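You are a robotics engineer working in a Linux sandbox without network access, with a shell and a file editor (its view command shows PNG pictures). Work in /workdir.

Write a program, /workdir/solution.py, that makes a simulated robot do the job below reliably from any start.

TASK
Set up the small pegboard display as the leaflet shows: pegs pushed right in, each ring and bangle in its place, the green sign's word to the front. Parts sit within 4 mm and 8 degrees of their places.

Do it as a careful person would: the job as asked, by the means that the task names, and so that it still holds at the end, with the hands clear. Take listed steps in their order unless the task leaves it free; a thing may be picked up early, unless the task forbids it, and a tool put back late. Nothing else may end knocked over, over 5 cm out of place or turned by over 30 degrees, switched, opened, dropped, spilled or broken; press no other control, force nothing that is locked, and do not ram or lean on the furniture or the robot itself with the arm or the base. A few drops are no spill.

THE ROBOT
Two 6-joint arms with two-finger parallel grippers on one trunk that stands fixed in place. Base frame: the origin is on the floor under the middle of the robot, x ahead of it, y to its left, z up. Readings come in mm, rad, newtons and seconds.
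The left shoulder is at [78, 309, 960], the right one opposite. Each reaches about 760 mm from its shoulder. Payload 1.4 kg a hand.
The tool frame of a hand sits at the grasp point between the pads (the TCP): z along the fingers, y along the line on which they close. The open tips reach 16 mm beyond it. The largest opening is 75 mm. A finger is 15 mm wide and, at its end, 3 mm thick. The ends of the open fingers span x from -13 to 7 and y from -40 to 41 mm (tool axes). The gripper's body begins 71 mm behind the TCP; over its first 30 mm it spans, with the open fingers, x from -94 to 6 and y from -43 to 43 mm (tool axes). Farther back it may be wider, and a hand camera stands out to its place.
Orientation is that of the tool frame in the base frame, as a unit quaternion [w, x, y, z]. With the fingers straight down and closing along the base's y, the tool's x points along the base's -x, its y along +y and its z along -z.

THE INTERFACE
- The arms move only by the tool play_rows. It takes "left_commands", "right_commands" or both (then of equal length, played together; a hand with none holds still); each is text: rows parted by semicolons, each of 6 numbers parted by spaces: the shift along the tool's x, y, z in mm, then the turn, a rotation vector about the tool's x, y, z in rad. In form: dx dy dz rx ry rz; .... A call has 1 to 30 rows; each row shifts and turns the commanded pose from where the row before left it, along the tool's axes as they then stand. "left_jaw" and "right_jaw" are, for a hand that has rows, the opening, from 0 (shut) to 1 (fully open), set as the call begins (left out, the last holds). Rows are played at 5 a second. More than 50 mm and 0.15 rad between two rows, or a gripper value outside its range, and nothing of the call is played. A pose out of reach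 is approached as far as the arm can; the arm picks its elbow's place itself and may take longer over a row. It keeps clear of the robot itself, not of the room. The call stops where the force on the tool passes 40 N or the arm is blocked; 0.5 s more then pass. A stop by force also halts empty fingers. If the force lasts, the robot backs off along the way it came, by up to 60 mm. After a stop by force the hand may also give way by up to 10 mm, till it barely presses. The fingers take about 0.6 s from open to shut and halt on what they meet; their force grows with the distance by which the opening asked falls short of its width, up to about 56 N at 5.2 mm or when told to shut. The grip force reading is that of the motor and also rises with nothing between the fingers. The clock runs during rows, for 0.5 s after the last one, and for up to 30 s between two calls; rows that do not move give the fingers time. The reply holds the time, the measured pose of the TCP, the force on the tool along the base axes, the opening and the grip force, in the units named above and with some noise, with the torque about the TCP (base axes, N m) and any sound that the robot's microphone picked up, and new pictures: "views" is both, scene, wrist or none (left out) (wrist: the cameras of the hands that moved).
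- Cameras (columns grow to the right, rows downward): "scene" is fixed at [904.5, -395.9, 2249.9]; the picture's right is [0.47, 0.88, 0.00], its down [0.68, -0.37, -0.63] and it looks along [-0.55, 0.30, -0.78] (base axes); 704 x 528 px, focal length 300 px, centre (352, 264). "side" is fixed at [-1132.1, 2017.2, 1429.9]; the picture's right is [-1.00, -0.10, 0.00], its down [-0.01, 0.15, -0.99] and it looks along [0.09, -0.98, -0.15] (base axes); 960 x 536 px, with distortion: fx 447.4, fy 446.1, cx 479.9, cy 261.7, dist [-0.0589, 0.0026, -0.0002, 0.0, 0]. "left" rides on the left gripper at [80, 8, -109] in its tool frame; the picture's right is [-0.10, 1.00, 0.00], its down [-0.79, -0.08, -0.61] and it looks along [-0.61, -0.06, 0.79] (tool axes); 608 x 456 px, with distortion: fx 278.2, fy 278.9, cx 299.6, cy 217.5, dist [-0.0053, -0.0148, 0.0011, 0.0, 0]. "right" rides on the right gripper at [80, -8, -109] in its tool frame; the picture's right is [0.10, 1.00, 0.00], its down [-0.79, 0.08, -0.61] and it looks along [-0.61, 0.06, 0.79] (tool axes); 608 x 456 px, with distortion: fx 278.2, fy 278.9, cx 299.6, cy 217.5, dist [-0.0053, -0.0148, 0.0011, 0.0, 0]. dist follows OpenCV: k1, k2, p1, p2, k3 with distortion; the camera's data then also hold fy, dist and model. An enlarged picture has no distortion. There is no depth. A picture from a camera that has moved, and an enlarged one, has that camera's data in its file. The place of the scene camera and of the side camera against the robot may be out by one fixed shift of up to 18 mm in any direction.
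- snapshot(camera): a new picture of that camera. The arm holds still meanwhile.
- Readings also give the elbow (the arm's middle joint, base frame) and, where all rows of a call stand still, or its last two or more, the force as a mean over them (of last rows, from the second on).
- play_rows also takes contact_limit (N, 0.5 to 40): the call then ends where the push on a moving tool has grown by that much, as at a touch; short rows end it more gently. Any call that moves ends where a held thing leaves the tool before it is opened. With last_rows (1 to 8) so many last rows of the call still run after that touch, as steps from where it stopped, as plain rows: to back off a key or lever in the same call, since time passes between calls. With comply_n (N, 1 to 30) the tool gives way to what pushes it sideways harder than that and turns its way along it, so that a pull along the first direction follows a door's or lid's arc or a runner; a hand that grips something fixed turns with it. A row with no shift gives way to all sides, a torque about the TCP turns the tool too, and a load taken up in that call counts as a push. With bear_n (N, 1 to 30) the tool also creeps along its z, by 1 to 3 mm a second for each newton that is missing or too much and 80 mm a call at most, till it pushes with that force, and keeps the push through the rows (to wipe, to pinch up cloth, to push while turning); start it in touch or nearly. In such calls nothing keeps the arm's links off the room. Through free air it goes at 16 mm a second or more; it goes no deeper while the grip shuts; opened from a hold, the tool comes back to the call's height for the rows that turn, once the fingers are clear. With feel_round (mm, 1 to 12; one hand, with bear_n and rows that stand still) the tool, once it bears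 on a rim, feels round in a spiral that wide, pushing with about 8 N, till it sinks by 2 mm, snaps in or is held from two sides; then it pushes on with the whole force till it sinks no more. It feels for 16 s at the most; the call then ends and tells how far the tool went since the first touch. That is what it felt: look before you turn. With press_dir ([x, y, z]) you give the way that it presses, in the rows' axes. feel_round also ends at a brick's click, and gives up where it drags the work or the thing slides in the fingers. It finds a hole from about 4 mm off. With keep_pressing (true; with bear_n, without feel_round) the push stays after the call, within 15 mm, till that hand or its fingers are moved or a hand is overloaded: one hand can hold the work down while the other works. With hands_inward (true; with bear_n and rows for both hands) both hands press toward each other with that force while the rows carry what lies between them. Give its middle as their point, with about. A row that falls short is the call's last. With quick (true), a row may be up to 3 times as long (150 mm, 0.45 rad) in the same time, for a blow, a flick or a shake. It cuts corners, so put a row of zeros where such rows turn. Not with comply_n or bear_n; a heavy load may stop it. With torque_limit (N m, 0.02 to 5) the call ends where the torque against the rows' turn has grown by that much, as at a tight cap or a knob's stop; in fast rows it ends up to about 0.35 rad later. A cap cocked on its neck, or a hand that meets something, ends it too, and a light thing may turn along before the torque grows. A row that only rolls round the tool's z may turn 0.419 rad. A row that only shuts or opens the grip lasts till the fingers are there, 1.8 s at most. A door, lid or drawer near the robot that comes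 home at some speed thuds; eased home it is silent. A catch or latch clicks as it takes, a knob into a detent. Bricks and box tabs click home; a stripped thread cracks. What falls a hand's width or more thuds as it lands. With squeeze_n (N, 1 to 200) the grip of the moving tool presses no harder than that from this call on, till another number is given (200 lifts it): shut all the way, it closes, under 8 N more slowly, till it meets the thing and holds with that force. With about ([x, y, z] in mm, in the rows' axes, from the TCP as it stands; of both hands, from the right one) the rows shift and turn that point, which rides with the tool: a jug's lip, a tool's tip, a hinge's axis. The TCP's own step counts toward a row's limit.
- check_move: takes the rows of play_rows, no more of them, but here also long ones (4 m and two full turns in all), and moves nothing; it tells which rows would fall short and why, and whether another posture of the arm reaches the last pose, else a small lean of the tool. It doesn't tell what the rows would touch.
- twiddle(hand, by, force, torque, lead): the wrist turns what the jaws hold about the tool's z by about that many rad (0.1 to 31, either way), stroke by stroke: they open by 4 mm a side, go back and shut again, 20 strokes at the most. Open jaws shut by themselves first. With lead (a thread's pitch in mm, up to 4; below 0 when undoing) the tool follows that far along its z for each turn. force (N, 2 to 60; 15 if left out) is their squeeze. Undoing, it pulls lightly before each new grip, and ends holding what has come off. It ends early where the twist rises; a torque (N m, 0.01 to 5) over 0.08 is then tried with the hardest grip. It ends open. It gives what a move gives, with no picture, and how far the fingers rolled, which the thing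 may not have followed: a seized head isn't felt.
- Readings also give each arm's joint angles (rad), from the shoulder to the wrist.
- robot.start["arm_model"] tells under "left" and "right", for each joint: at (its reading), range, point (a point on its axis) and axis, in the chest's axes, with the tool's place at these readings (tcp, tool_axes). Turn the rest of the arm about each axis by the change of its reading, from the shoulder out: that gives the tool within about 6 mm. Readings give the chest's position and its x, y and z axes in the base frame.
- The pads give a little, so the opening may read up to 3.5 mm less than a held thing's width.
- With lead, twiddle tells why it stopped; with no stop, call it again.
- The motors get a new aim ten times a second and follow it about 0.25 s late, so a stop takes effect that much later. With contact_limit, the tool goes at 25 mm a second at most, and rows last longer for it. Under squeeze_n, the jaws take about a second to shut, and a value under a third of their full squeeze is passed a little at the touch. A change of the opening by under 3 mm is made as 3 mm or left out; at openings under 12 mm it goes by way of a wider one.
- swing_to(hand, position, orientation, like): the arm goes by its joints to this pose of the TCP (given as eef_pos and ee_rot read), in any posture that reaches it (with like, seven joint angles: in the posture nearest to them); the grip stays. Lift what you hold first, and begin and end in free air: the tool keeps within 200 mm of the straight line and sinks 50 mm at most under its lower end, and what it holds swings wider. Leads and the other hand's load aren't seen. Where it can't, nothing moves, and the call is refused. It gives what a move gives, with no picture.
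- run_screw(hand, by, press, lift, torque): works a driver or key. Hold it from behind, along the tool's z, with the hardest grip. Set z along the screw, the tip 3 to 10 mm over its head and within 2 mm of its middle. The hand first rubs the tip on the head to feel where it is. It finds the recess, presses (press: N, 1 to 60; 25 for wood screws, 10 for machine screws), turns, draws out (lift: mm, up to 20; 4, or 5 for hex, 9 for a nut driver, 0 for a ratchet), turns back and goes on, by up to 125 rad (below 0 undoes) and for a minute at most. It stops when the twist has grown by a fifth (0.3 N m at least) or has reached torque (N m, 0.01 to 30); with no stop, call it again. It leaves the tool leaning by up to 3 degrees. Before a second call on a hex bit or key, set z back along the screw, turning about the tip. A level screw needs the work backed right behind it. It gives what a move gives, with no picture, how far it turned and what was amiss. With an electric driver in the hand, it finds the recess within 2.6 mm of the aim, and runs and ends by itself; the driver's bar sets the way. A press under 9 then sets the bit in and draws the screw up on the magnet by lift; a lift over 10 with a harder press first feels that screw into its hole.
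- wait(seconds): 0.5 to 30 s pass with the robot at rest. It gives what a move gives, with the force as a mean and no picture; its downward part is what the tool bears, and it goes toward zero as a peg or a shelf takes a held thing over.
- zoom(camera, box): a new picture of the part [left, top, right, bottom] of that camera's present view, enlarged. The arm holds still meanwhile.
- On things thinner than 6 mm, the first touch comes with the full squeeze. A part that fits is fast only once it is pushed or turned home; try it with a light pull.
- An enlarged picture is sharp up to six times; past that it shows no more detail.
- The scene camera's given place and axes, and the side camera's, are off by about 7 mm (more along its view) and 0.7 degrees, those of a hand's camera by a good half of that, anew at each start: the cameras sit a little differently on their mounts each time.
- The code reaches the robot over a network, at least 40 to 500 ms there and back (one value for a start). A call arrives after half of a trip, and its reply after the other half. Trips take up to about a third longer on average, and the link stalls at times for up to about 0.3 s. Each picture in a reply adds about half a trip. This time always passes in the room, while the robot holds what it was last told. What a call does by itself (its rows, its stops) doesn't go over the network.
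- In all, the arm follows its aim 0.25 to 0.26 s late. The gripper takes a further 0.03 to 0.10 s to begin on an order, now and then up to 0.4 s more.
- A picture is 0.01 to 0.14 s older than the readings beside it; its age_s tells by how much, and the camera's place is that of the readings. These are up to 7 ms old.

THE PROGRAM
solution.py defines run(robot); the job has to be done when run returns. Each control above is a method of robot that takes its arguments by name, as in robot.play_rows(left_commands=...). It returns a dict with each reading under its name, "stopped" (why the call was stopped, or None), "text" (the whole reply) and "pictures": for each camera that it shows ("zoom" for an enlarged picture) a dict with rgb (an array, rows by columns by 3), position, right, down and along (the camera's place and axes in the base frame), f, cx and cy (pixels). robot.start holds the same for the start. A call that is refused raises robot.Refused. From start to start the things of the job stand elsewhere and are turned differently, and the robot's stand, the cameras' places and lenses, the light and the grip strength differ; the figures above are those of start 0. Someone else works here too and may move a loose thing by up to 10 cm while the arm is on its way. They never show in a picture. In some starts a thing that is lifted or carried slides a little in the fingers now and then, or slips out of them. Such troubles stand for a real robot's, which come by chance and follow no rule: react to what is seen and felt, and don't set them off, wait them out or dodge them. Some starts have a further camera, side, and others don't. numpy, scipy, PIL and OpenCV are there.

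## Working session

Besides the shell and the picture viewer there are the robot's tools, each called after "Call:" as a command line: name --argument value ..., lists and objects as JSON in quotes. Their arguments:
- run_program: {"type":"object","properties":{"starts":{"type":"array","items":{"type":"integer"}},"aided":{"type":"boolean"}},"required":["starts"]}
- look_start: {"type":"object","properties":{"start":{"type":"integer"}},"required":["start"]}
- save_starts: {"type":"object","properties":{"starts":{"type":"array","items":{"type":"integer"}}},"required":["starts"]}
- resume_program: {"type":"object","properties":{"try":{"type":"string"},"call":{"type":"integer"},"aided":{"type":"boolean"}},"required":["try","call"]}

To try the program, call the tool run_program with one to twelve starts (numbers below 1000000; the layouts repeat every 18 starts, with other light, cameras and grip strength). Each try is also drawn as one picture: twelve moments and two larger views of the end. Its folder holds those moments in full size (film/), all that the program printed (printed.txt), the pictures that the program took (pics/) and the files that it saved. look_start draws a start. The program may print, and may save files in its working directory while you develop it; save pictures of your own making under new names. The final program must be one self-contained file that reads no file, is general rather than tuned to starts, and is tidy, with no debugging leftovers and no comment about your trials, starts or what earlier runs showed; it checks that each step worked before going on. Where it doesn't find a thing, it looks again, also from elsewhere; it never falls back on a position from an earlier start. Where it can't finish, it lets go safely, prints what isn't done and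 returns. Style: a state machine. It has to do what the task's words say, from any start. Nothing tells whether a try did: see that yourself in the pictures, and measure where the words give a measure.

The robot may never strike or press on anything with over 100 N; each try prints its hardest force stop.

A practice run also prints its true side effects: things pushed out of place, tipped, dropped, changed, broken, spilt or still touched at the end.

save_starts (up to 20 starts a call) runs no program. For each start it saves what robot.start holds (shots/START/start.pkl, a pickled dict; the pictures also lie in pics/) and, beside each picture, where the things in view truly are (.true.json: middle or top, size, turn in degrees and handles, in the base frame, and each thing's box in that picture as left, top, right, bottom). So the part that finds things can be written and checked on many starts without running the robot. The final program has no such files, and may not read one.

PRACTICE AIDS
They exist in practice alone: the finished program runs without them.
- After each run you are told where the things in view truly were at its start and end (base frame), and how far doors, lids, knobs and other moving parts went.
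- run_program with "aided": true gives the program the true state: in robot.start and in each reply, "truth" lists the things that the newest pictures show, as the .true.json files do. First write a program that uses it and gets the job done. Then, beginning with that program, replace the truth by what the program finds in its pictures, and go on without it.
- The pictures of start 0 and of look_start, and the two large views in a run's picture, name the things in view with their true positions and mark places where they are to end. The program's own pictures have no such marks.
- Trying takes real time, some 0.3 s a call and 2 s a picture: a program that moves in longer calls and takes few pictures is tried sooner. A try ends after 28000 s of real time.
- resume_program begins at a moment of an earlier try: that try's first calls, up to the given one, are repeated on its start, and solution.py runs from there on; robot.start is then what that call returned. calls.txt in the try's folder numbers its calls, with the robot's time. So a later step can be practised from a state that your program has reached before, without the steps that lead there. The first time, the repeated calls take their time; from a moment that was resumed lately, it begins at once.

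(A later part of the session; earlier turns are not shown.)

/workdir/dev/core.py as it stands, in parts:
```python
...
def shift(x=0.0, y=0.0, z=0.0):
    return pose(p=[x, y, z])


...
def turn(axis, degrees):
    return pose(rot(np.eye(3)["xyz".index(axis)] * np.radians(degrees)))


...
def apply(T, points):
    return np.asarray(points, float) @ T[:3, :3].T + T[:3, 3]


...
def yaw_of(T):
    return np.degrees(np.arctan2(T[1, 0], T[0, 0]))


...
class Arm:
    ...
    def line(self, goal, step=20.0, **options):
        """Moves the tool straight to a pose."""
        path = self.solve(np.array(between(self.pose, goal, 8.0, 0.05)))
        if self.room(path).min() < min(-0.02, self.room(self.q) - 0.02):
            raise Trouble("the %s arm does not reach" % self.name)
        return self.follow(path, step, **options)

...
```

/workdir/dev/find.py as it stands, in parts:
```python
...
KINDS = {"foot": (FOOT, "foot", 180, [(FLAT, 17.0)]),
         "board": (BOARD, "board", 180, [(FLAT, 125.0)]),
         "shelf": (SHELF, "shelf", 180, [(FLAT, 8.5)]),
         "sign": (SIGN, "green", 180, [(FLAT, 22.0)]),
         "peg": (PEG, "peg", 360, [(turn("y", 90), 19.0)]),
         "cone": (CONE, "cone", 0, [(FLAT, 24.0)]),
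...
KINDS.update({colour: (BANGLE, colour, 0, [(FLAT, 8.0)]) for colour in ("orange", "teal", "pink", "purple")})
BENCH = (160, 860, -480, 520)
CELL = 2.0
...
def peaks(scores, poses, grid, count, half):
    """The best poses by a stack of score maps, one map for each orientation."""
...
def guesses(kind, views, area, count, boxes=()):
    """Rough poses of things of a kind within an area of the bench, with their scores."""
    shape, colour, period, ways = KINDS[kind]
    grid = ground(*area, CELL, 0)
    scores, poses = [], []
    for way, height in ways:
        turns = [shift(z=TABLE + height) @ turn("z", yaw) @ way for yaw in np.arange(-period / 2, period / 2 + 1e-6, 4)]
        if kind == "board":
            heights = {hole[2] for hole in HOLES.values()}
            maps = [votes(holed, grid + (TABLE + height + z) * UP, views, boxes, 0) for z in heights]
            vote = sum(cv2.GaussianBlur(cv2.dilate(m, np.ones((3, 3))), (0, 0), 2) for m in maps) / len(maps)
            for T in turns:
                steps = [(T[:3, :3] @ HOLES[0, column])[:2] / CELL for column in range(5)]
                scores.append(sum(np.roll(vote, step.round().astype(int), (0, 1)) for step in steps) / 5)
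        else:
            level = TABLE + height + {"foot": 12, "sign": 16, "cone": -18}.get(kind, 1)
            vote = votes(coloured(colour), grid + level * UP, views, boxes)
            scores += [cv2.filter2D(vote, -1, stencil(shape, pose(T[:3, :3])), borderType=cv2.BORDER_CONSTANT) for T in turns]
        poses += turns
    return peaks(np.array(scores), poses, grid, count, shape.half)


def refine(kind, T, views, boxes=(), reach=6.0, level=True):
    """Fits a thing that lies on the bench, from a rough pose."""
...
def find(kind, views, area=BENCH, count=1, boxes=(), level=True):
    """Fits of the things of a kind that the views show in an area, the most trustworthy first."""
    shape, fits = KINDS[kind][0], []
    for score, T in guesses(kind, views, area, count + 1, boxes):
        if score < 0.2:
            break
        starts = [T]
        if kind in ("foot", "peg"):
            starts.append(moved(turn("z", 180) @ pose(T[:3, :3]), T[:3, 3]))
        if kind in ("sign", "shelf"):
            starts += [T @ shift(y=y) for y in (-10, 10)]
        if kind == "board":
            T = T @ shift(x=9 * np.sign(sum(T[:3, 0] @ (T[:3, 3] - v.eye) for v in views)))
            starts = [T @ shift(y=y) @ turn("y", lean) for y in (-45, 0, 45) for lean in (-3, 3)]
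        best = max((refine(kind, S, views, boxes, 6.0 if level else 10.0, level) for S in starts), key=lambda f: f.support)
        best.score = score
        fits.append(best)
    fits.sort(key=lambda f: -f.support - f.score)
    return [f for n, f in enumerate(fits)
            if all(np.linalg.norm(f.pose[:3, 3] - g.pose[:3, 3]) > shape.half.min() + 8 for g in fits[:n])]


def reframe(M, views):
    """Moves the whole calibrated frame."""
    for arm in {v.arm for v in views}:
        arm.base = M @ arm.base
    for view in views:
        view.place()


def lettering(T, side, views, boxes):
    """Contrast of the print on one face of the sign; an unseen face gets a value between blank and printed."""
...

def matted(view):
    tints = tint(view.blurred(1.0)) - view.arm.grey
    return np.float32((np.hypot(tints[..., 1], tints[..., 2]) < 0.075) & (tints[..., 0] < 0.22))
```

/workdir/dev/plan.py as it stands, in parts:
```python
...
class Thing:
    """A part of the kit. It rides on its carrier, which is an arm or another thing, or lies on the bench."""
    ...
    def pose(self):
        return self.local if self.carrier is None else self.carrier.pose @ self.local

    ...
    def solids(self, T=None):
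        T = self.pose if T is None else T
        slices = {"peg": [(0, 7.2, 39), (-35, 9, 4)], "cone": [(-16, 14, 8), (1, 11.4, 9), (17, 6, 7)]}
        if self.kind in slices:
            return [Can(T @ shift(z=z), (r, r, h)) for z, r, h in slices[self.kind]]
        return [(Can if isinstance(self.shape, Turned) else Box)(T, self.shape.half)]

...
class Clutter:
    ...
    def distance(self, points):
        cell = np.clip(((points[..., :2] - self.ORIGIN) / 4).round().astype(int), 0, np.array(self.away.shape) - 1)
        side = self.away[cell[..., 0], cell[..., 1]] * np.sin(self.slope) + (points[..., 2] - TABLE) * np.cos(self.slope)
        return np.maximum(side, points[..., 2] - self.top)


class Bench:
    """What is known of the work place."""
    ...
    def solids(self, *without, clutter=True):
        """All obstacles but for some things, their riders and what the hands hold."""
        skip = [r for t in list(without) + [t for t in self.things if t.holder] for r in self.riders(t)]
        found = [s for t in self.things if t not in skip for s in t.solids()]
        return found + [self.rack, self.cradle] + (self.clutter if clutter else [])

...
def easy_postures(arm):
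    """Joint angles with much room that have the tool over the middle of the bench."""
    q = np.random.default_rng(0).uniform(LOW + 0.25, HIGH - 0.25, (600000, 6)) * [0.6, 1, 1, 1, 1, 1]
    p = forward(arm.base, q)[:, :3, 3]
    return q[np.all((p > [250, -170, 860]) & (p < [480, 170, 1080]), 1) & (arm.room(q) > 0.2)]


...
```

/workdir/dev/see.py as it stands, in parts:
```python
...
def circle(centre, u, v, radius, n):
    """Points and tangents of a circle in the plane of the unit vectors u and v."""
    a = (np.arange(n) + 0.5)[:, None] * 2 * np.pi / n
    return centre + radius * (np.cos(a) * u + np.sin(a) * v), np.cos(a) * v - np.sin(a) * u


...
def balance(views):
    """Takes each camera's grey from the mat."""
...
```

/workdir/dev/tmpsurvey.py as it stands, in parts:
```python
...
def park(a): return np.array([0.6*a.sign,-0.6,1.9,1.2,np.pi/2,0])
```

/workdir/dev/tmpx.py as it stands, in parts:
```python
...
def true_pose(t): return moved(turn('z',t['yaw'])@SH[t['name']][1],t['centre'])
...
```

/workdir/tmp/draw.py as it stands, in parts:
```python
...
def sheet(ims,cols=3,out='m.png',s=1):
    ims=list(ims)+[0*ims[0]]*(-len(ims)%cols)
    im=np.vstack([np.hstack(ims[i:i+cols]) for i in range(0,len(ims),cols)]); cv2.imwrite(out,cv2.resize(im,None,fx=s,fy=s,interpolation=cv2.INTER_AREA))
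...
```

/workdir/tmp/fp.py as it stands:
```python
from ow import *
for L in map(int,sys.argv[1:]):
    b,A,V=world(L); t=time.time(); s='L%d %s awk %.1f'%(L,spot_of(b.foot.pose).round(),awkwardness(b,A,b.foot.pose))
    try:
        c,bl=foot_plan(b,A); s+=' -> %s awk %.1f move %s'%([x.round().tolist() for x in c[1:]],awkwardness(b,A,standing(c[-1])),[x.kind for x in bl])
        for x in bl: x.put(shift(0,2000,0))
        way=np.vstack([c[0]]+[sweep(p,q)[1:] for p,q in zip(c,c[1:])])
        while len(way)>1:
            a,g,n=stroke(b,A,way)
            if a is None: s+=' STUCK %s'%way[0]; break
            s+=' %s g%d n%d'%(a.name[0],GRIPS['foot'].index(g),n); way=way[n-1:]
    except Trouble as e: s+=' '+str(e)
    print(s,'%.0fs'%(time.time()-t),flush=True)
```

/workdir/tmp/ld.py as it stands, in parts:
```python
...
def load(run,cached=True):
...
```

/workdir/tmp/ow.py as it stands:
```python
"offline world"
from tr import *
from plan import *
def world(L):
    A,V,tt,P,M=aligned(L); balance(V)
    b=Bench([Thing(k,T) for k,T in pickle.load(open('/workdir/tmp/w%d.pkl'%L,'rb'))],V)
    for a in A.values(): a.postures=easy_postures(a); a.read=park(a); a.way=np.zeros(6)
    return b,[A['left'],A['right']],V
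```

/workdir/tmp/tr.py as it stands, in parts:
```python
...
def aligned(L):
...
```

View /workdir/start0/pics/000_scene.png

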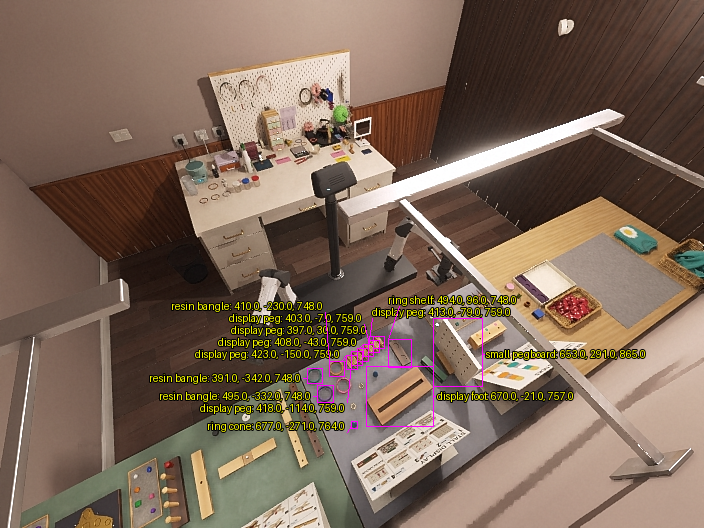

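```bash
cd /workdir; cat tmp/ortho.py; cat tmp/draw.py; cat tmp/exp_insert.py; cat tmp/dg.py; cat tmp/us.py
```

```text
from ld import *
import json
run=sys.argv[1]; z=float(sys.argv[2]); A,V,D,P,N=load(run)
x0,x1,y0,y1=150,830,-450,450
g=ground(x0,x1,y0,y1,0.7,z); acc=[];W=[]
for v in V:
    im=v.sample(v.rgb,g).astype(np.float32); d=np.linalg.norm(g-v.eye,axis=-1); st=(v.eye[2]-z)/d
    w=(v.sample(v.free(5),g)>250)*st**12/d**2
    acc.append(im*w[...,None]);W.append(w)
im=(np.sum(acc,0)/(np.sum(W,0)[...,None]+1e-30)).astype(np.uint8)[...,::-1].copy()
def px(p): return (int(round((p[1]-y0)/0.7*8)),int(round((p[0]-x0)/0.7*8)))
for t in D['start']['truth']:
    c=np.array(t['centre']); s=t['size']
    if t['name'] in('resin bangle','wide band ring','ring cone'): cv2.circle(im,px(c),int(s[0]/2/.7*8),(0,255,0),1,cv2.LINE_AA,3)
    else:
        if t['name']=='display peg': s=[18,78]
        R=turn('z',t['yaw'])[:3,:3]; pts=[px(c+R@[a*s[0]/2,b*s[1]/2,0]) for a,b in((1,1),(1,-1),(-1,-1),(-1,1))]
        cv2.polylines(im,[np.array(pts)],True,(0,255,0),1,cv2.LINE_AA,3)
cv2.imwrite('m.png',im[::-1,::-1])
from rect import *
from see import *
def draw(v,items,crop=None,scale=1,boxes=()):
    im=v.rgb[...,::-1].copy(); off=np.zeros(2)
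    if crop is not None:
        c=v.project(crop[0]); h=crop[1]*v.f[0]/np.linalg.norm(np.array(crop[0])-v.eye); scale=228/h; off=c-[h*4/3,h]
    im=cv2.warpAffine(im,np.array([[scale,0,-off[0]*scale],[0,scale,-off[1]*scale]]),(608,456),flags=cv2.INTER_CUBIC)
    for sh,T in items:
        p,px,n,b=outline(sh,T,v,boxes)
        for u,bb in zip((px-off)*scale,b): cv2.circle(im,(int(u[0]*8),int(u[1]*8)),8,(0,0,255) if bb else (0,255,0),-1,cv2.LINE_AA,3)
    return im
def sheet(ims,cols=3,out='m.png',s=1):
    ims=list(ims)+[0*ims[0]]*(-len(ims)%cols)
    im=np.vstack([np.hstack(ims[i:i+cols]) for i in range(0,len(ims),cols)]); cv2.imwrite(out,cv2.resize(im,None,fx=s,fy=s,interpolation=cv2.INTER_AREA))
def P(x,y,z,yaw=0): return moved(turn('z',yaw),[x,y,z])
import sys,re; sys.path.insert(0,'/workdir/dev')
from tmpx import *
def run(robot):
  robot=Rec(robot); A,V,F,H0,H=robot.load('/workdir/runs/022_start11/mark_hover.pkl'); a=A['left']; r=A['right']
  try:
    F=moved(turn('z',yaw_of(F)),[F[0,3],F[1,3],757.3]); vx=np.array([-9,130,-117.5]); corner=np.array([8.25-9.3,130.7,17]); tip=apply(H,vx)
    def at(d,al,be): return F@pose(p=corner+d)@turn('x',-al)@turn('y',-be)@pose(p=-vx)@inv(H)
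    def rep(tag):
        T=inv(F)@a.pose@H; t=tru(robot,'small pegboard'); f=tru(robot,'display foot')
        print(tag,apply(T,vx)-corner,np.degrees(log(T[:3,:3])),'F',a.force,'lag',(a.lag*1000).round(0),t['centre'],t['tilt'],t['foot_top_z'],f['centre'],extra(a.reply))
    G=at([4,-5,8],3,10); a.line(G); print(a.settle(G,tip,1.5,100)); rep('hover')
    a.line(at([4,-5,-8],3,10),step=3,learn=0); rep('down')
    a.forces['press']=(tip,F[:3,:3]@[-1.5,1.5,-1.5]); a.send(a.spaced([a.aim(a.to_read(a.solve(at([0,0,-8],3,10))))],3)); rep('side')
    for d,al,be in((-9,3,7),(-11,3,4),(-13,3,2),(-14,3,0),(-15,2,0),(-17,1,0),(-22,0,0),(-30,0,0)):
        a.send(a.spaced([a.aim(a.to_read(a.solve(at([0,0,d],al,be))))],4)); rep((d,al,be))
    a.forces['press']=(tip,np.array([0,0,0.])); a.send(a.spaced([a.aim(a.to_read(a.solve(at([0,0,-40],0,0))))],4)); rep('end')
    a.forces={'press':(np.zeros(3),np.array([0,0,-15.]))}; a.rest(); rep('press')
    a.forces={}; a.rest(); rep('free'); show(close(r,apply(F,[8,-40,50]),130),[],'in')
    robot.mark('in',(A,V,F,H))
  finally:
    robot.save()
from ow import *
def why(arm,grips,st,solids,top=4):
    tools=(st.poses[None]@np.array([g.pose for g in grips])[:,None]); sh=tools.shape[:2]; tools=tools.reshape(-1,4,4)
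    stops=np.array([tools,*st.backed(tools)]+[pose(p=d)@tools for d in st.way]); q=arm.solve(stops); room=arm.room(q); out=[]
    for i in np.argsort(-room.min(0))[:60]:
        g=grips[i//sh[1]]; fr=arm.clearance(q[:,i],solids,g.opening,np.zeros((0,4))); f0=arm.clearance(q[:,i],[],g.opening,np.zeros((0,4)))
        out.append((min(room[:,i].min()*100,fr.min()),i//sh[1],i%sh[1],room[:,i],fr.round(),f0.round(),q[0,i]))
    out.sort(key=lambda o:-o[0])
    for o in out[:top]: print('  ',arm.name,'g%d p%d'%o[1:3],'room',o[3],'free',o[4],'robot',o[5],'q',o[6])
if __name__=='__main__':
    b,A,V=world(11); th={t.family:t for t in b.things}
    def c(k,T,B,S,arms=A):
        print(k,T[:3,3])
        for a in arms: why(a,[g for g in GRIPS[k] if g.places],destination(th[k],T,B),S,2)
    F=shift(440,0,757); B=F@SEAT; S=[Box(F,FOOT.half),Box(B,BOARD.half)]
    for h in((3,0),(3,2),(2,4),(0,2)): c('peg',B@peg_place(h),B,S)
    c('shelf',B@SHELF_PLACE,B,S)
    F=shift(540,0,757); B=F@SEAT
    c('board',B,B,[],A[:1]); c('sign',B@SIGN_PLACE,B,[],A[:1])
from ow import *
b,A,V=world(11); print(len(A[0].postures))
th={t.family:t for t in b.things}
def c(thing,T,B,solids,arms=A):
    g=[g for g in GRIPS[thing.family] if g.places]; st=destination(thing,T,B)
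    return min(rate(a,g,st,solids).min() for a in arms)
for yaw in(0,12,24):
  for y in(-60,80):
    print('yaw',yaw,'y',y)
    for x in(430,460,490,520,550,580,610):
        F=moved(turn('z',yaw),[x,y,757]); B=F@SEAT; S=[Box(F,FOOT.half)]
        r=[c(th['board'],B,B,S,A[:1])]; S.append(Box(B,BOARD.half)); r.append(c(th['sign'],B@SIGN_PLACE,B,S,A[:1]))
        pp=[]
        for h in PEG_HOLES: pp.append(c(th['peg'],B@peg_place(h),B,S)); S=S+th['peg'].solids(B@peg_place(h))
        r.append(max(pp)); r.append(c(th['shelf'],B@SHELF_PLACE,B,S)); S=S+th['shelf'].solids(B@SHELF_PLACE)
        for R in RECESSES: r.append(c(th['cone'],B@SHELF_PLACE@R,B,S)); S=S+th['cone'].solids(B@SHELF_PLACE@R)
        for k in BANGLE_HOLES: r.append(c(th['bangle'],B@bangle_place(k),B,S)); S=S+th['bangle'].solids(B@bangle_place(k))
        print(x,' '.join('%3.1f'%v for v in r[:4]+[max(r[4:])]),end=' | ' if x!=610 else '\n')
```

```bash
cd /workdir/tmp; cat > pv.py <<'EOF'
"plan view of a bench"
from ow import *
COL=dict(foot=(60,120,180),board=(200,200,200),shelf=(80,100,200),sign=(60,160,60),peg=(40,140,220),cone=(220,140,60),ring=(0,220,255),orange=(0,140,255),teal=(160,160,0),pink=(200,120,255),purple=(200,40,140))
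S=0.42
def px(p): return np.int32(np.round(np.stack([(520-np.asarray(p)[...,1])*S,(860-np.asarray(p)[...,0])*S],-1)))
def poly(im,s,c,t=-1):
    pts=apply(s.pose,np.array([(a,b,d) for a in(-1,1) for b in(-1,1) for d in(-1,1)])*s.half)
    if isinstance(s,Can) and abs(s.pose[2,2])>.9: cv2.circle(im,tuple(px(s.pose[:3,3]).tolist()),int(s.half[0]*S),c,t)
    elif t<0: cv2.fillConvexPoly(im,cv2.convexHull(px(pts)),c)
    else: cv2.polylines(im,[cv2.convexHull(px(pts))],True,c,t)
def planview(b,label='',feet=()):
    im=np.full((int(700*S),int(1020*S),3),255,np.uint8)
    y,x=np.mgrid[:im.shape[0],:im.shape[1]]; P=np.stack([860-y/S,520-x/S,0*x+TABLE+1.],-1)
    im[b.clutter[0].distance(P)<0]=(170,170,170)
    poly(im,b.rack,(0,0,0),1); poly(im,b.cradle,(0,0,0),1)
    for t in b.things:
        for s in t.solids(): poly(im,s,COL[t.kind])
    F=b.foot.pose; cv2.line(im,tuple(px(apply(F,[8,-130,0])).tolist()),tuple(px(apply(F,[8,130,0])).tolist()),(0,0,0),2)
    cv2.circle(im,tuple(px(apply(F,[-45,0,0])).tolist()),2,(0,0,0),-1)
    for F in feet: poly(im,Box(F,FOOT.half),(0,0,255),1)
    for x in(400,500,600,700): cv2.line(im,tuple(px([x,520]).tolist()),tuple(px([x,495]).tolist()),(0,0,0),1)
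    cv2.putText(im,label,(5,im.shape[0]-6),0,.5,(0,0,0)); im[:,-1]=0; im[-1]=0
    return im
if __name__=='__main__':
    ims=[]
    for L in range(18):
        b,A,V=world(L); ims.append(planview(b,'L%d'%L))
        pickle.dump((b,A),open('b%d.pkl'%L,'wb')) if 0 else None
    sheet(ims,4,'m.png')
EOF
export OMP_NUM_THREADS=1 OPENBLAS_NUM_THREADS=1; time python pv.py
```

```text
real	1m34.688s
user	1m19.432s
sys	0m15.104s
```

View /workdir/tmp/m.png

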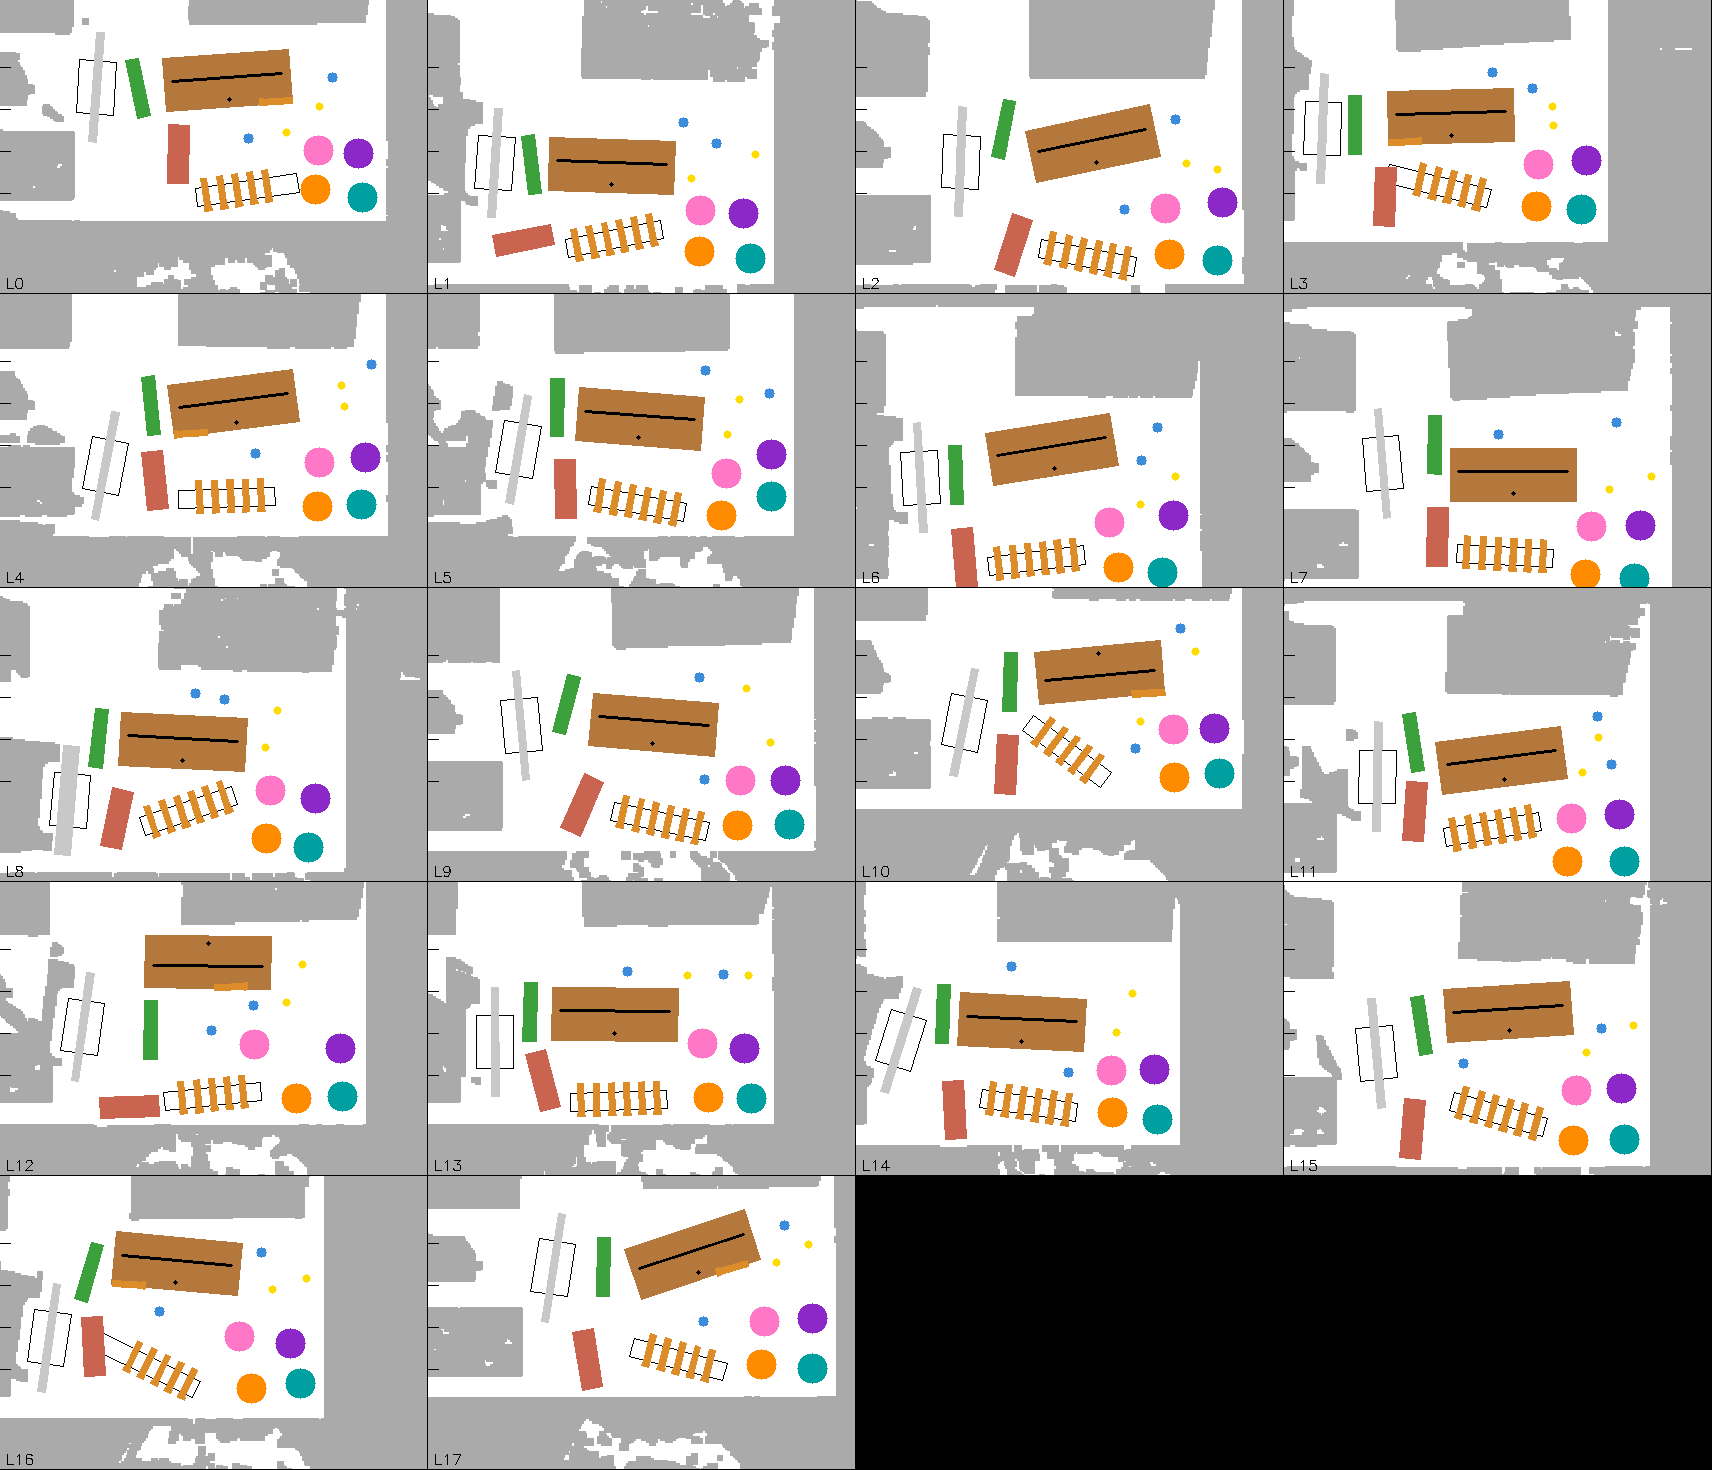

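```bash
cd /workdir; python - <<'EOF'
import re
s=open('dev/find.py').read()
s=s.replace("""        poses += turns
    return peaks(np.array(scores), poses, grid, count, shape.half)
""","""        poses += turns
    taken = np.any([box.distance(grid + (TABLE + 12) * UP) < 6 for box in boxes], 0)
    return peaks(np.array(scores) - taken, poses, grid, count, shape.half)
""")
s=s.replace("""def matted(view):""","""def level_by(things, views):
    \"\"\"The move of the frame that puts fitted things (kind, pose) at their heights over a level bench.\"\"\"
    points = np.array([T[:3, 3] for _, T in things])
    middle = points.mean(0)
    rows = np.c_[np.ones(len(points)), points[:, 1] - middle[1], middle[0] - points[:, 0]]
    short = TABLE + np.array([KINDS[kind][3][0][1] for kind, _ in things]) - points[:, 2]
    rise, *tilt = least_squares(lambda x: rows @ x - short, np.zeros(3), loss="cauchy", f_scale=0.7).x
    return pose(rot(np.r_[tilt, 0]), middle + rise * UP) @ pose(p=-middle)


def inventory(views):
    \"\"\"Levels the calibrated frame and finds the kit: a list of (kind, pose).\"\"\"
    feet = find("foot", views, level=False)
    if not feet:
        return []
    F = feet[0].pose
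    reframe(shift(*F[:2, 3], TABLE + 17) @ turn("z", yaw_of(F)) @ inv(F), views)
    things, boxes = [], []
    for kind in KINDS:
        for found in find(kind, views, BENCH, COUNTS.get(kind, 1), boxes)[:COUNTS.get(kind, 1)]:
            if found.support > 0.45:
                things.append((kind, found.pose))
                boxes += [Box(found.pose, KINDS[kind][0].half)] * (kind in ("foot", "board"))

    def refined(level):
        return [(kind, refine(kind, T, views, boxes * (kind not in ("foot", "board")), 3.0, level).pose) for kind, T in things]

    M = level_by([thing for thing in refined(False) if thing[0] != "board"], views)
    reframe(M, views)
    things, boxes = [(kind, M @ T) for kind, T in things], [Box(M @ box.pose, box.half) for box in boxes]
    return [(kind, faced(T, views, boxes) if kind == "sign" else T) for kind, T in refined(True)]


def faced(T, views, boxes):
    \"\"\"The pose of the sign, turned so that its word is on the front face.\"\"\"
    return T @ turn("z", 180) if lettering(T, 1, views, boxes) > lettering(T, -1, views, boxes) else T


def matted(view):""")
s=s.replace("""BENCH = (160""","""COUNTS = {"peg": 6, "cone": 2, "ring": 2}
BENCH = (160""")
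s=s.replace("def level_by(things, views):","def level_by(things):").replace("""if thing[0] != "board"], views)""","""if thing[0] != "board"])""")
open('dev/find.py','w').write(s)
EOF
cat > tmp/mk.py <<'EOF'
"offline: survey -> detected world, pickled"
from tr import *
from plan import *
for L in map(int,sys.argv[1:]):
    t=time.time(); A,V,tt,P,M=aligned(L); A,V,D,P,N=load('/workdir/sv/%d'%L); balance(V); b0=A['left'].base.copy()
    out=inventory(V); E=M@b0@inv(A['left'].base)
    b=Bench([Thing(k,T) for k,T in out],V)
    err=[min(((apply(E,T[:3,3])-true_pose(x)[:3,3]) for k,T in out),key=np.linalg.norm) for x in tt]
    for a in A.values(): a.robot=None; a.reply=None
    pickle.dump((b,[A['left'],A['right']],E),open('w%d.pkl'%L,'wb'))
    print(L,len(out),'tilt',np.degrees(log(E[:3,:3])),'dz',apply(E,[500,0,740])[2].round(1),'err',np.abs(err).max(0),'%.0fs'%(time.time()-t),flush=True)
EOF
cat > tmp/ow.py <<'EOF'
"offline world"
from tr import *
from plan import *
def world(L):
    b,A,E=pickle.load(open('/workdir/tmp/w%d.pkl'%L,'rb'))
    for a in A: a.postures=easy_postures(a); a.read=park(a); a.way=np.zeros(6)
    return b,A,None
EOF
cd tmp; export OMP_NUM_THREADS=1 OPENBLAS_NUM_THREADS=1; (python mk.py 0 1 2 3 4 5 6 7 8 > c1.txt 2>&1 &  python mk.py 9 10 11 12 13 14 15 16 17 > c2.txt 2>&1; wait); cat c1.txt c2.txt
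```

```text
0 18 tilt [0.11 0.02 0.89] dz 740.3 err [ 4.24 35.78  1.26] 45s
1 18 tilt [-0.03  0.05  0.94] dz 739.9 err [0.79 0.74 0.94] 43s
2 18 tilt [ 0.02 -0.04 -0.51] dz 740.2 err [0.97 0.58 1.12] 46s
3 18 tilt [-0.02  0.01  0.11] dz 740.0 err [0.74 0.76 0.69] 45s
4 18 tilt [ 0.08 -0.1  -0.31] dz 740.2 err [ 0.92 35.43  1.52] 47s
5 18 tilt [ 0.02 -0.07  1.34] dz 740.1 err [0.7  0.75 1.25] 45s
6 18 tilt [ 0.04 -0.02  1.07] dz 740.2 err [0.6  0.65 0.81] 42s
7 18 tilt [ 0.01 -0.04  0.82] dz 740.3 err [0.84 0.5  0.91] 42s
8 18 tilt [ 0.02 -0.07  0.79] dz 740.2 err [0.51 0.68 0.86] 42s
9 18 tilt [ 0.07 -0.03  1.45] dz 740.2 err [0.88 0.74 1.07] 45s
10 18 tilt [ 0.04  0.01 -0.79] dz 740.1 err [21.83 28.52  1.06] 47s
11 18 tilt [ 0.02 -0.11  1.67] dz 740.5 err [1.44 0.87 0.94] 46s
12 18 tilt [ 0.01  0.03 -0.77] dz 740.0 err [0.59 0.74 0.98] 45s
13 18 tilt [ 0.01 -0.06 -1.26] dz 740.2 err [0.82 0.67 0.9 ] 46s
14 18 tilt [-0.    0.04  0.73] dz 740.1 err [0.53 0.95 0.93] 42s
15 18 tilt [ 0.07 -0.06 -1.32] dz 740.3 err [0.94 0.63 1.07] 45s
16 18 tilt [-0.02 -0.03  0.95] dz 740.0 err [0.67 0.88 0.76] 42s
17 18 tilt [ 0.07 -0.1   1.23] dz 740.2 err [1.14 0.79 1.05] 44s
```

```bash
cd /workdir/tmp; cat > t4.py <<'EOF'
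from tr import *
from plan import *
for L in map(int,sys.argv[1:]):
    A,V,tt,P,M=aligned(L); balance(V); b,_,E=pickle.load(open('w%d.pkl'%L,'rb'))
    bx=[Box(E@t.pose,t.shape.half) for t in(b.foot,b.board)]
    print(L,[x['centre'] for x in tt if x['name']=='display peg'])
    for s,T in guesses('peg',V,BENCH,11,bx): print('  g',round(s,2),T[:3,3],T[:3,2])
    for f in find('peg',V,BENCH,6,bx): print('  ',round(f.score,2),round(f.support,2),f.pose[:3,3],f.pose[:3,2])
EOF
export OMP_NUM_THREADS=1 OPENBLAS_NUM_THREADS=1; python t4.py 0 > c1.txt & python t4.py 10 > c2.txt; wait; cat c1.txt c2.txt
```

```text
0 [[397.0, 30.0, 759.0], [403.0, -7.0, 759.0], [408.0, -43.0, 759.0], [413.0, -79.0, 759.0], [418.0, -114.0, 759.0], [423.0, -150.0, 759.0]]
  g 0.65 [402.  -8. 759.] [0.99 0.14 0.  ]
  g 0.63 [ 418. -114.  759.] [0.99 0.14 0.  ]
  g 0.62 [414. -80. 759.] [0.99 0.14 0.  ]
  g 0.58 [398.  30. 759.] [0.99 0.14 0.  ]
  g 0.56 [408. -44. 759.] [0.99 0.14 0.  ]
  g 0.46 [ 608. -118.  759.] [ 0.1  -0.99  0.  ]
  g 0.42 [650. 460. 759.] [0.98 0.21 0.  ]
  g 0.42 [ 424. -150.  759.] [0.99 0.14 0.  ]
  g 0.41 [596.  42. 759.] [ 0.03 -1.    0.  ]
  g 0.38 [592.  94. 759.] [-0.1   0.99  0.  ]
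  g 0.34 [686. 274. 759.] [-0.99  0.14  0.  ]
   0.65 0.88 [403.21  -7.42 759.22] [ 0.99  0.15 -0.01]
   0.63 0.89 [ 418.78 -114.3   759.11] [ 0.99  0.14 -0.01]
   0.62 0.89 [413.47 -78.8  759.48] [ 0.99  0.14 -0.01]
   0.58 0.89 [397.65  30.16 759.52] [0.99 0.15 0.  ]
   0.56 0.86 [408.32 -43.26 759.57] [ 0.99  0.15 -0.01]
   0.46 0.76 [ 617.32 -117.97  747.1 ] [ 0.02 -1.    0.  ]
   0.42 0.58 [655.17 460.49 760.29] [ 0.97  0.23 -0.  ]
10 [[519.0, 76.0, 759.0], [496.0, 45.0, 759.0], [474.0, 16.0, 759.0], [453.0, -13.0, 759.0], [431.0, -42.0, 759.0], [410.0, -70.0, 759.0]]
  g 0.69 [432. -42. 759.] [ 0.81 -0.59  0.  ]
  g 0.64 [452. -12. 759.] [ 0.81 -0.59  0.  ]
  g 0.58 [518.  74. 759.] [ 0.81 -0.59  0.  ]
  g 0.57 [496.  44. 759.] [ 0.81 -0.59  0.  ]
  g 0.52 [474.  16. 759.] [ 0.81 -0.59  0.  ]
  g 0.48 [ 600. -158.  759.] [ 0.1  -0.99  0.  ]
  g 0.47 [594. -92. 759.] [ 0.1  -0.99  0.  ]
  g 0.44 [582.  40. 759.] [-0.03  1.    0.  ]
  g 0.43 [588. -26. 759.] [ 0.1  -0.99  0.  ]
  g 0.4 [408. -70. 759.] [ 0.81 -0.59  0.  ]
  g 0.39 [650. 460. 759.] [0.98 0.21 0.  ]
   0.69 0.92 [431.84 -41.5  758.86] [ 0.8  -0.6  -0.01]
   0.64 0.93 [453.2  -12.91 759.19] [ 0.8 -0.6 -0. ]
   0.58 0.92 [518.88  75.36 758.91] [ 0.81 -0.59 -0.01]
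   0.57 0.92 [496.27  44.91 759.05] [ 0.8  -0.6  -0.01]
   0.52 0.91 [474.65  15.8  759.29] [ 0.8  -0.59 -0.01]
   0.47 0.75 [603.7  -93.59 746.72] [-0.14  0.99 -0.01]
   0.48 0.74 [ 609.34 -159.45  747.18] [-0.14  0.99 -0.01]
```

```bash
cd /workdir; python - <<'EOF'
s=open('dev/find.py').read()
s=s.replace("""    for score, T in guesses(kind, views, area, count + 1, boxes):
        if score < 0.2:
            break
""","""    for score, T in guesses(kind, views, area, count + 6, boxes):
        if score < 0.2 or sum(f.support > 0.6 for f in fits) > count:
            break
""")
s=s.replace("""        best.score = score
        fits.append(best)
""","""        best.score = score
        if not level or abs(best.pose[2, 3] - T[2, 3]) < 6:
            fits.append(best)
""")
s=s.replace("""    taken = np.any([box.distance(grid + (TABLE + 12) * UP) < 6 for box in boxes], 0)
    return peaks(np.array(scores) - taken, poses, grid, count, shape.half)
""","""    taken = np.any([box.distance(grid + (TABLE + 12) * UP) < 6 + shape.half.min() for box in boxes], 0)
    return peaks(np.array(scores) - taken, poses, grid, count, shape.half)
""")
s=s.replace("""        if score < 0.2 or sum(f.support > 0.6 for f in fits) > count:""","""        if score < 0.2 or len(fits) > count + 1 - sum(f.support > 0.8 for f in fits) // count:""")
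open('dev/find.py','w').write(s)
EOF
cd tmp; export OMP_NUM_THREADS=1 OPENBLAS_NUM_THREADS=1; (python mk.py 0 4 3 > c1.txt 2>&1 &  python mk.py 10 12 16 > c2.txt 2>&1; wait); cat c1.txt c2.txt; (python fp.py 0 1 2 3 4 5 6 7 8 > c1.txt 2>&1 &  python fp.py 9 10 11 12 13 14 15 16 17 > c2.txt 2>&1; wait); cat c1.txt c2.txt
```

```text
0 18 tilt [0.11 0.01 0.89] dz 740.3 err [0.9  0.91 1.25] 49s
4 18 tilt [ 0.08 -0.1  -0.31] dz 740.2 err [0.93 1.6  1.51] 54s
3 18 tilt [-0.02  0.01  0.11] dz 740.0 err [0.74 0.76 0.69] 48s
10 18 tilt [ 0.03  0.03 -0.79] dz 740.1 err [1.43 0.9  1.08] 52s
12 18 tilt [ 0.01  0.03 -0.77] dz 740.0 err [0.59 0.74 0.98] 50s
16 18 tilt [-0.02 -0.03  0.95] dz 740.0 err [0.67 0.88 0.76] 47s
L0 [654. -28.   3.] awk inf -> [[596.0, -13.0, 32.0]] awk 1.7 move ['shelf'] r g26 n11 5s
L1 [457.  75.  -3.] awk inf -> [[516.0, 75.0, 16.0]] awk 1.7 move [] l g1 n9 9s
L2 [513. -38.  13.] awk 1.6 -> [[508.0, -38.0, 12.0]] awk 1.7 move [] r g1 n2 7s
L3 [580. 121.   1.] awk inf -> [[604.0, 136.0, 32.0]] awk 1.3 move ['cone'] l g17 n12 3s
L4 [595. -32.   7.] awk inf -> [[564.0, -32.0, 28.0]] awk 1.5 move [] r g2 n8 4s
L5 [561.  10.  -6.] awk inf -> [[532.0, 10.0, 16.0]] awk 1.7 move [] l g17 n9 3s
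L6 [484.  47.   8.] awk inf -> [[500.0, 77.0, 4.0]] awk 1.7 move [] l g1 n6 6s
L7 [428. -31.  -1.] awk inf -> [[484.0, -61.0, 8.0]] awk 1.7 move ['cone'] r g1 n9 5s
L8 [507.  76.  -4.] awk inf -> [[500.0, 76.0, 4.0]] awk 1.7 move [] l g1 n4 3s
L9 [529. -30.  -6.] awk inf -> [[508.0, -45.0, 12.0]] awk 1.7 move [] r g1 n8 5s
L10 [ 660.  -49. -174.] awk inf there is no place for the foot at which the arms reach all of the display 1s
L11 [439.  -6.   6.] awk inf -> [[476.0, -36.0, 12.0]] awk 1.8 move [] r g1 n7 3s
L12 [ 656.   33. -180.] awk inf -> [[572.0, 103.0, -180.0], [572.0, 103.0, 20.0], [556.0, 88.0, 24.0]] awk 1.7 move ['sign', 'cone', 'cone'] l g7 n32 l g45 n35 l g1 n20 20s
L13 [544.  87.   1.] awk inf -> [[532.0, 87.0, 12.0]] awk 1.6 move [] l g1 n5 6s
L14 [530. 117.  -4.] awk inf -> [[524.0, 102.0, 12.0]] awk 1.6 move [] l g1 n7 14s
L15 [532.  -4.   5.] awk inf -> [[524.0, 26.0, 8.0]] awk 1.7 move [] r g1 n5 9s
L16 [644.  92.  -6.] awk inf -> [[588.0, 92.0, 28.0]] awk 1.4 move ['cone'] l g2 n13 2s
L17 [ 670. -121.   17.] awk inf -> [[588.0, -31.0, 32.0]] awk 1.6 move ['sign'] r g34 n17 5s
```

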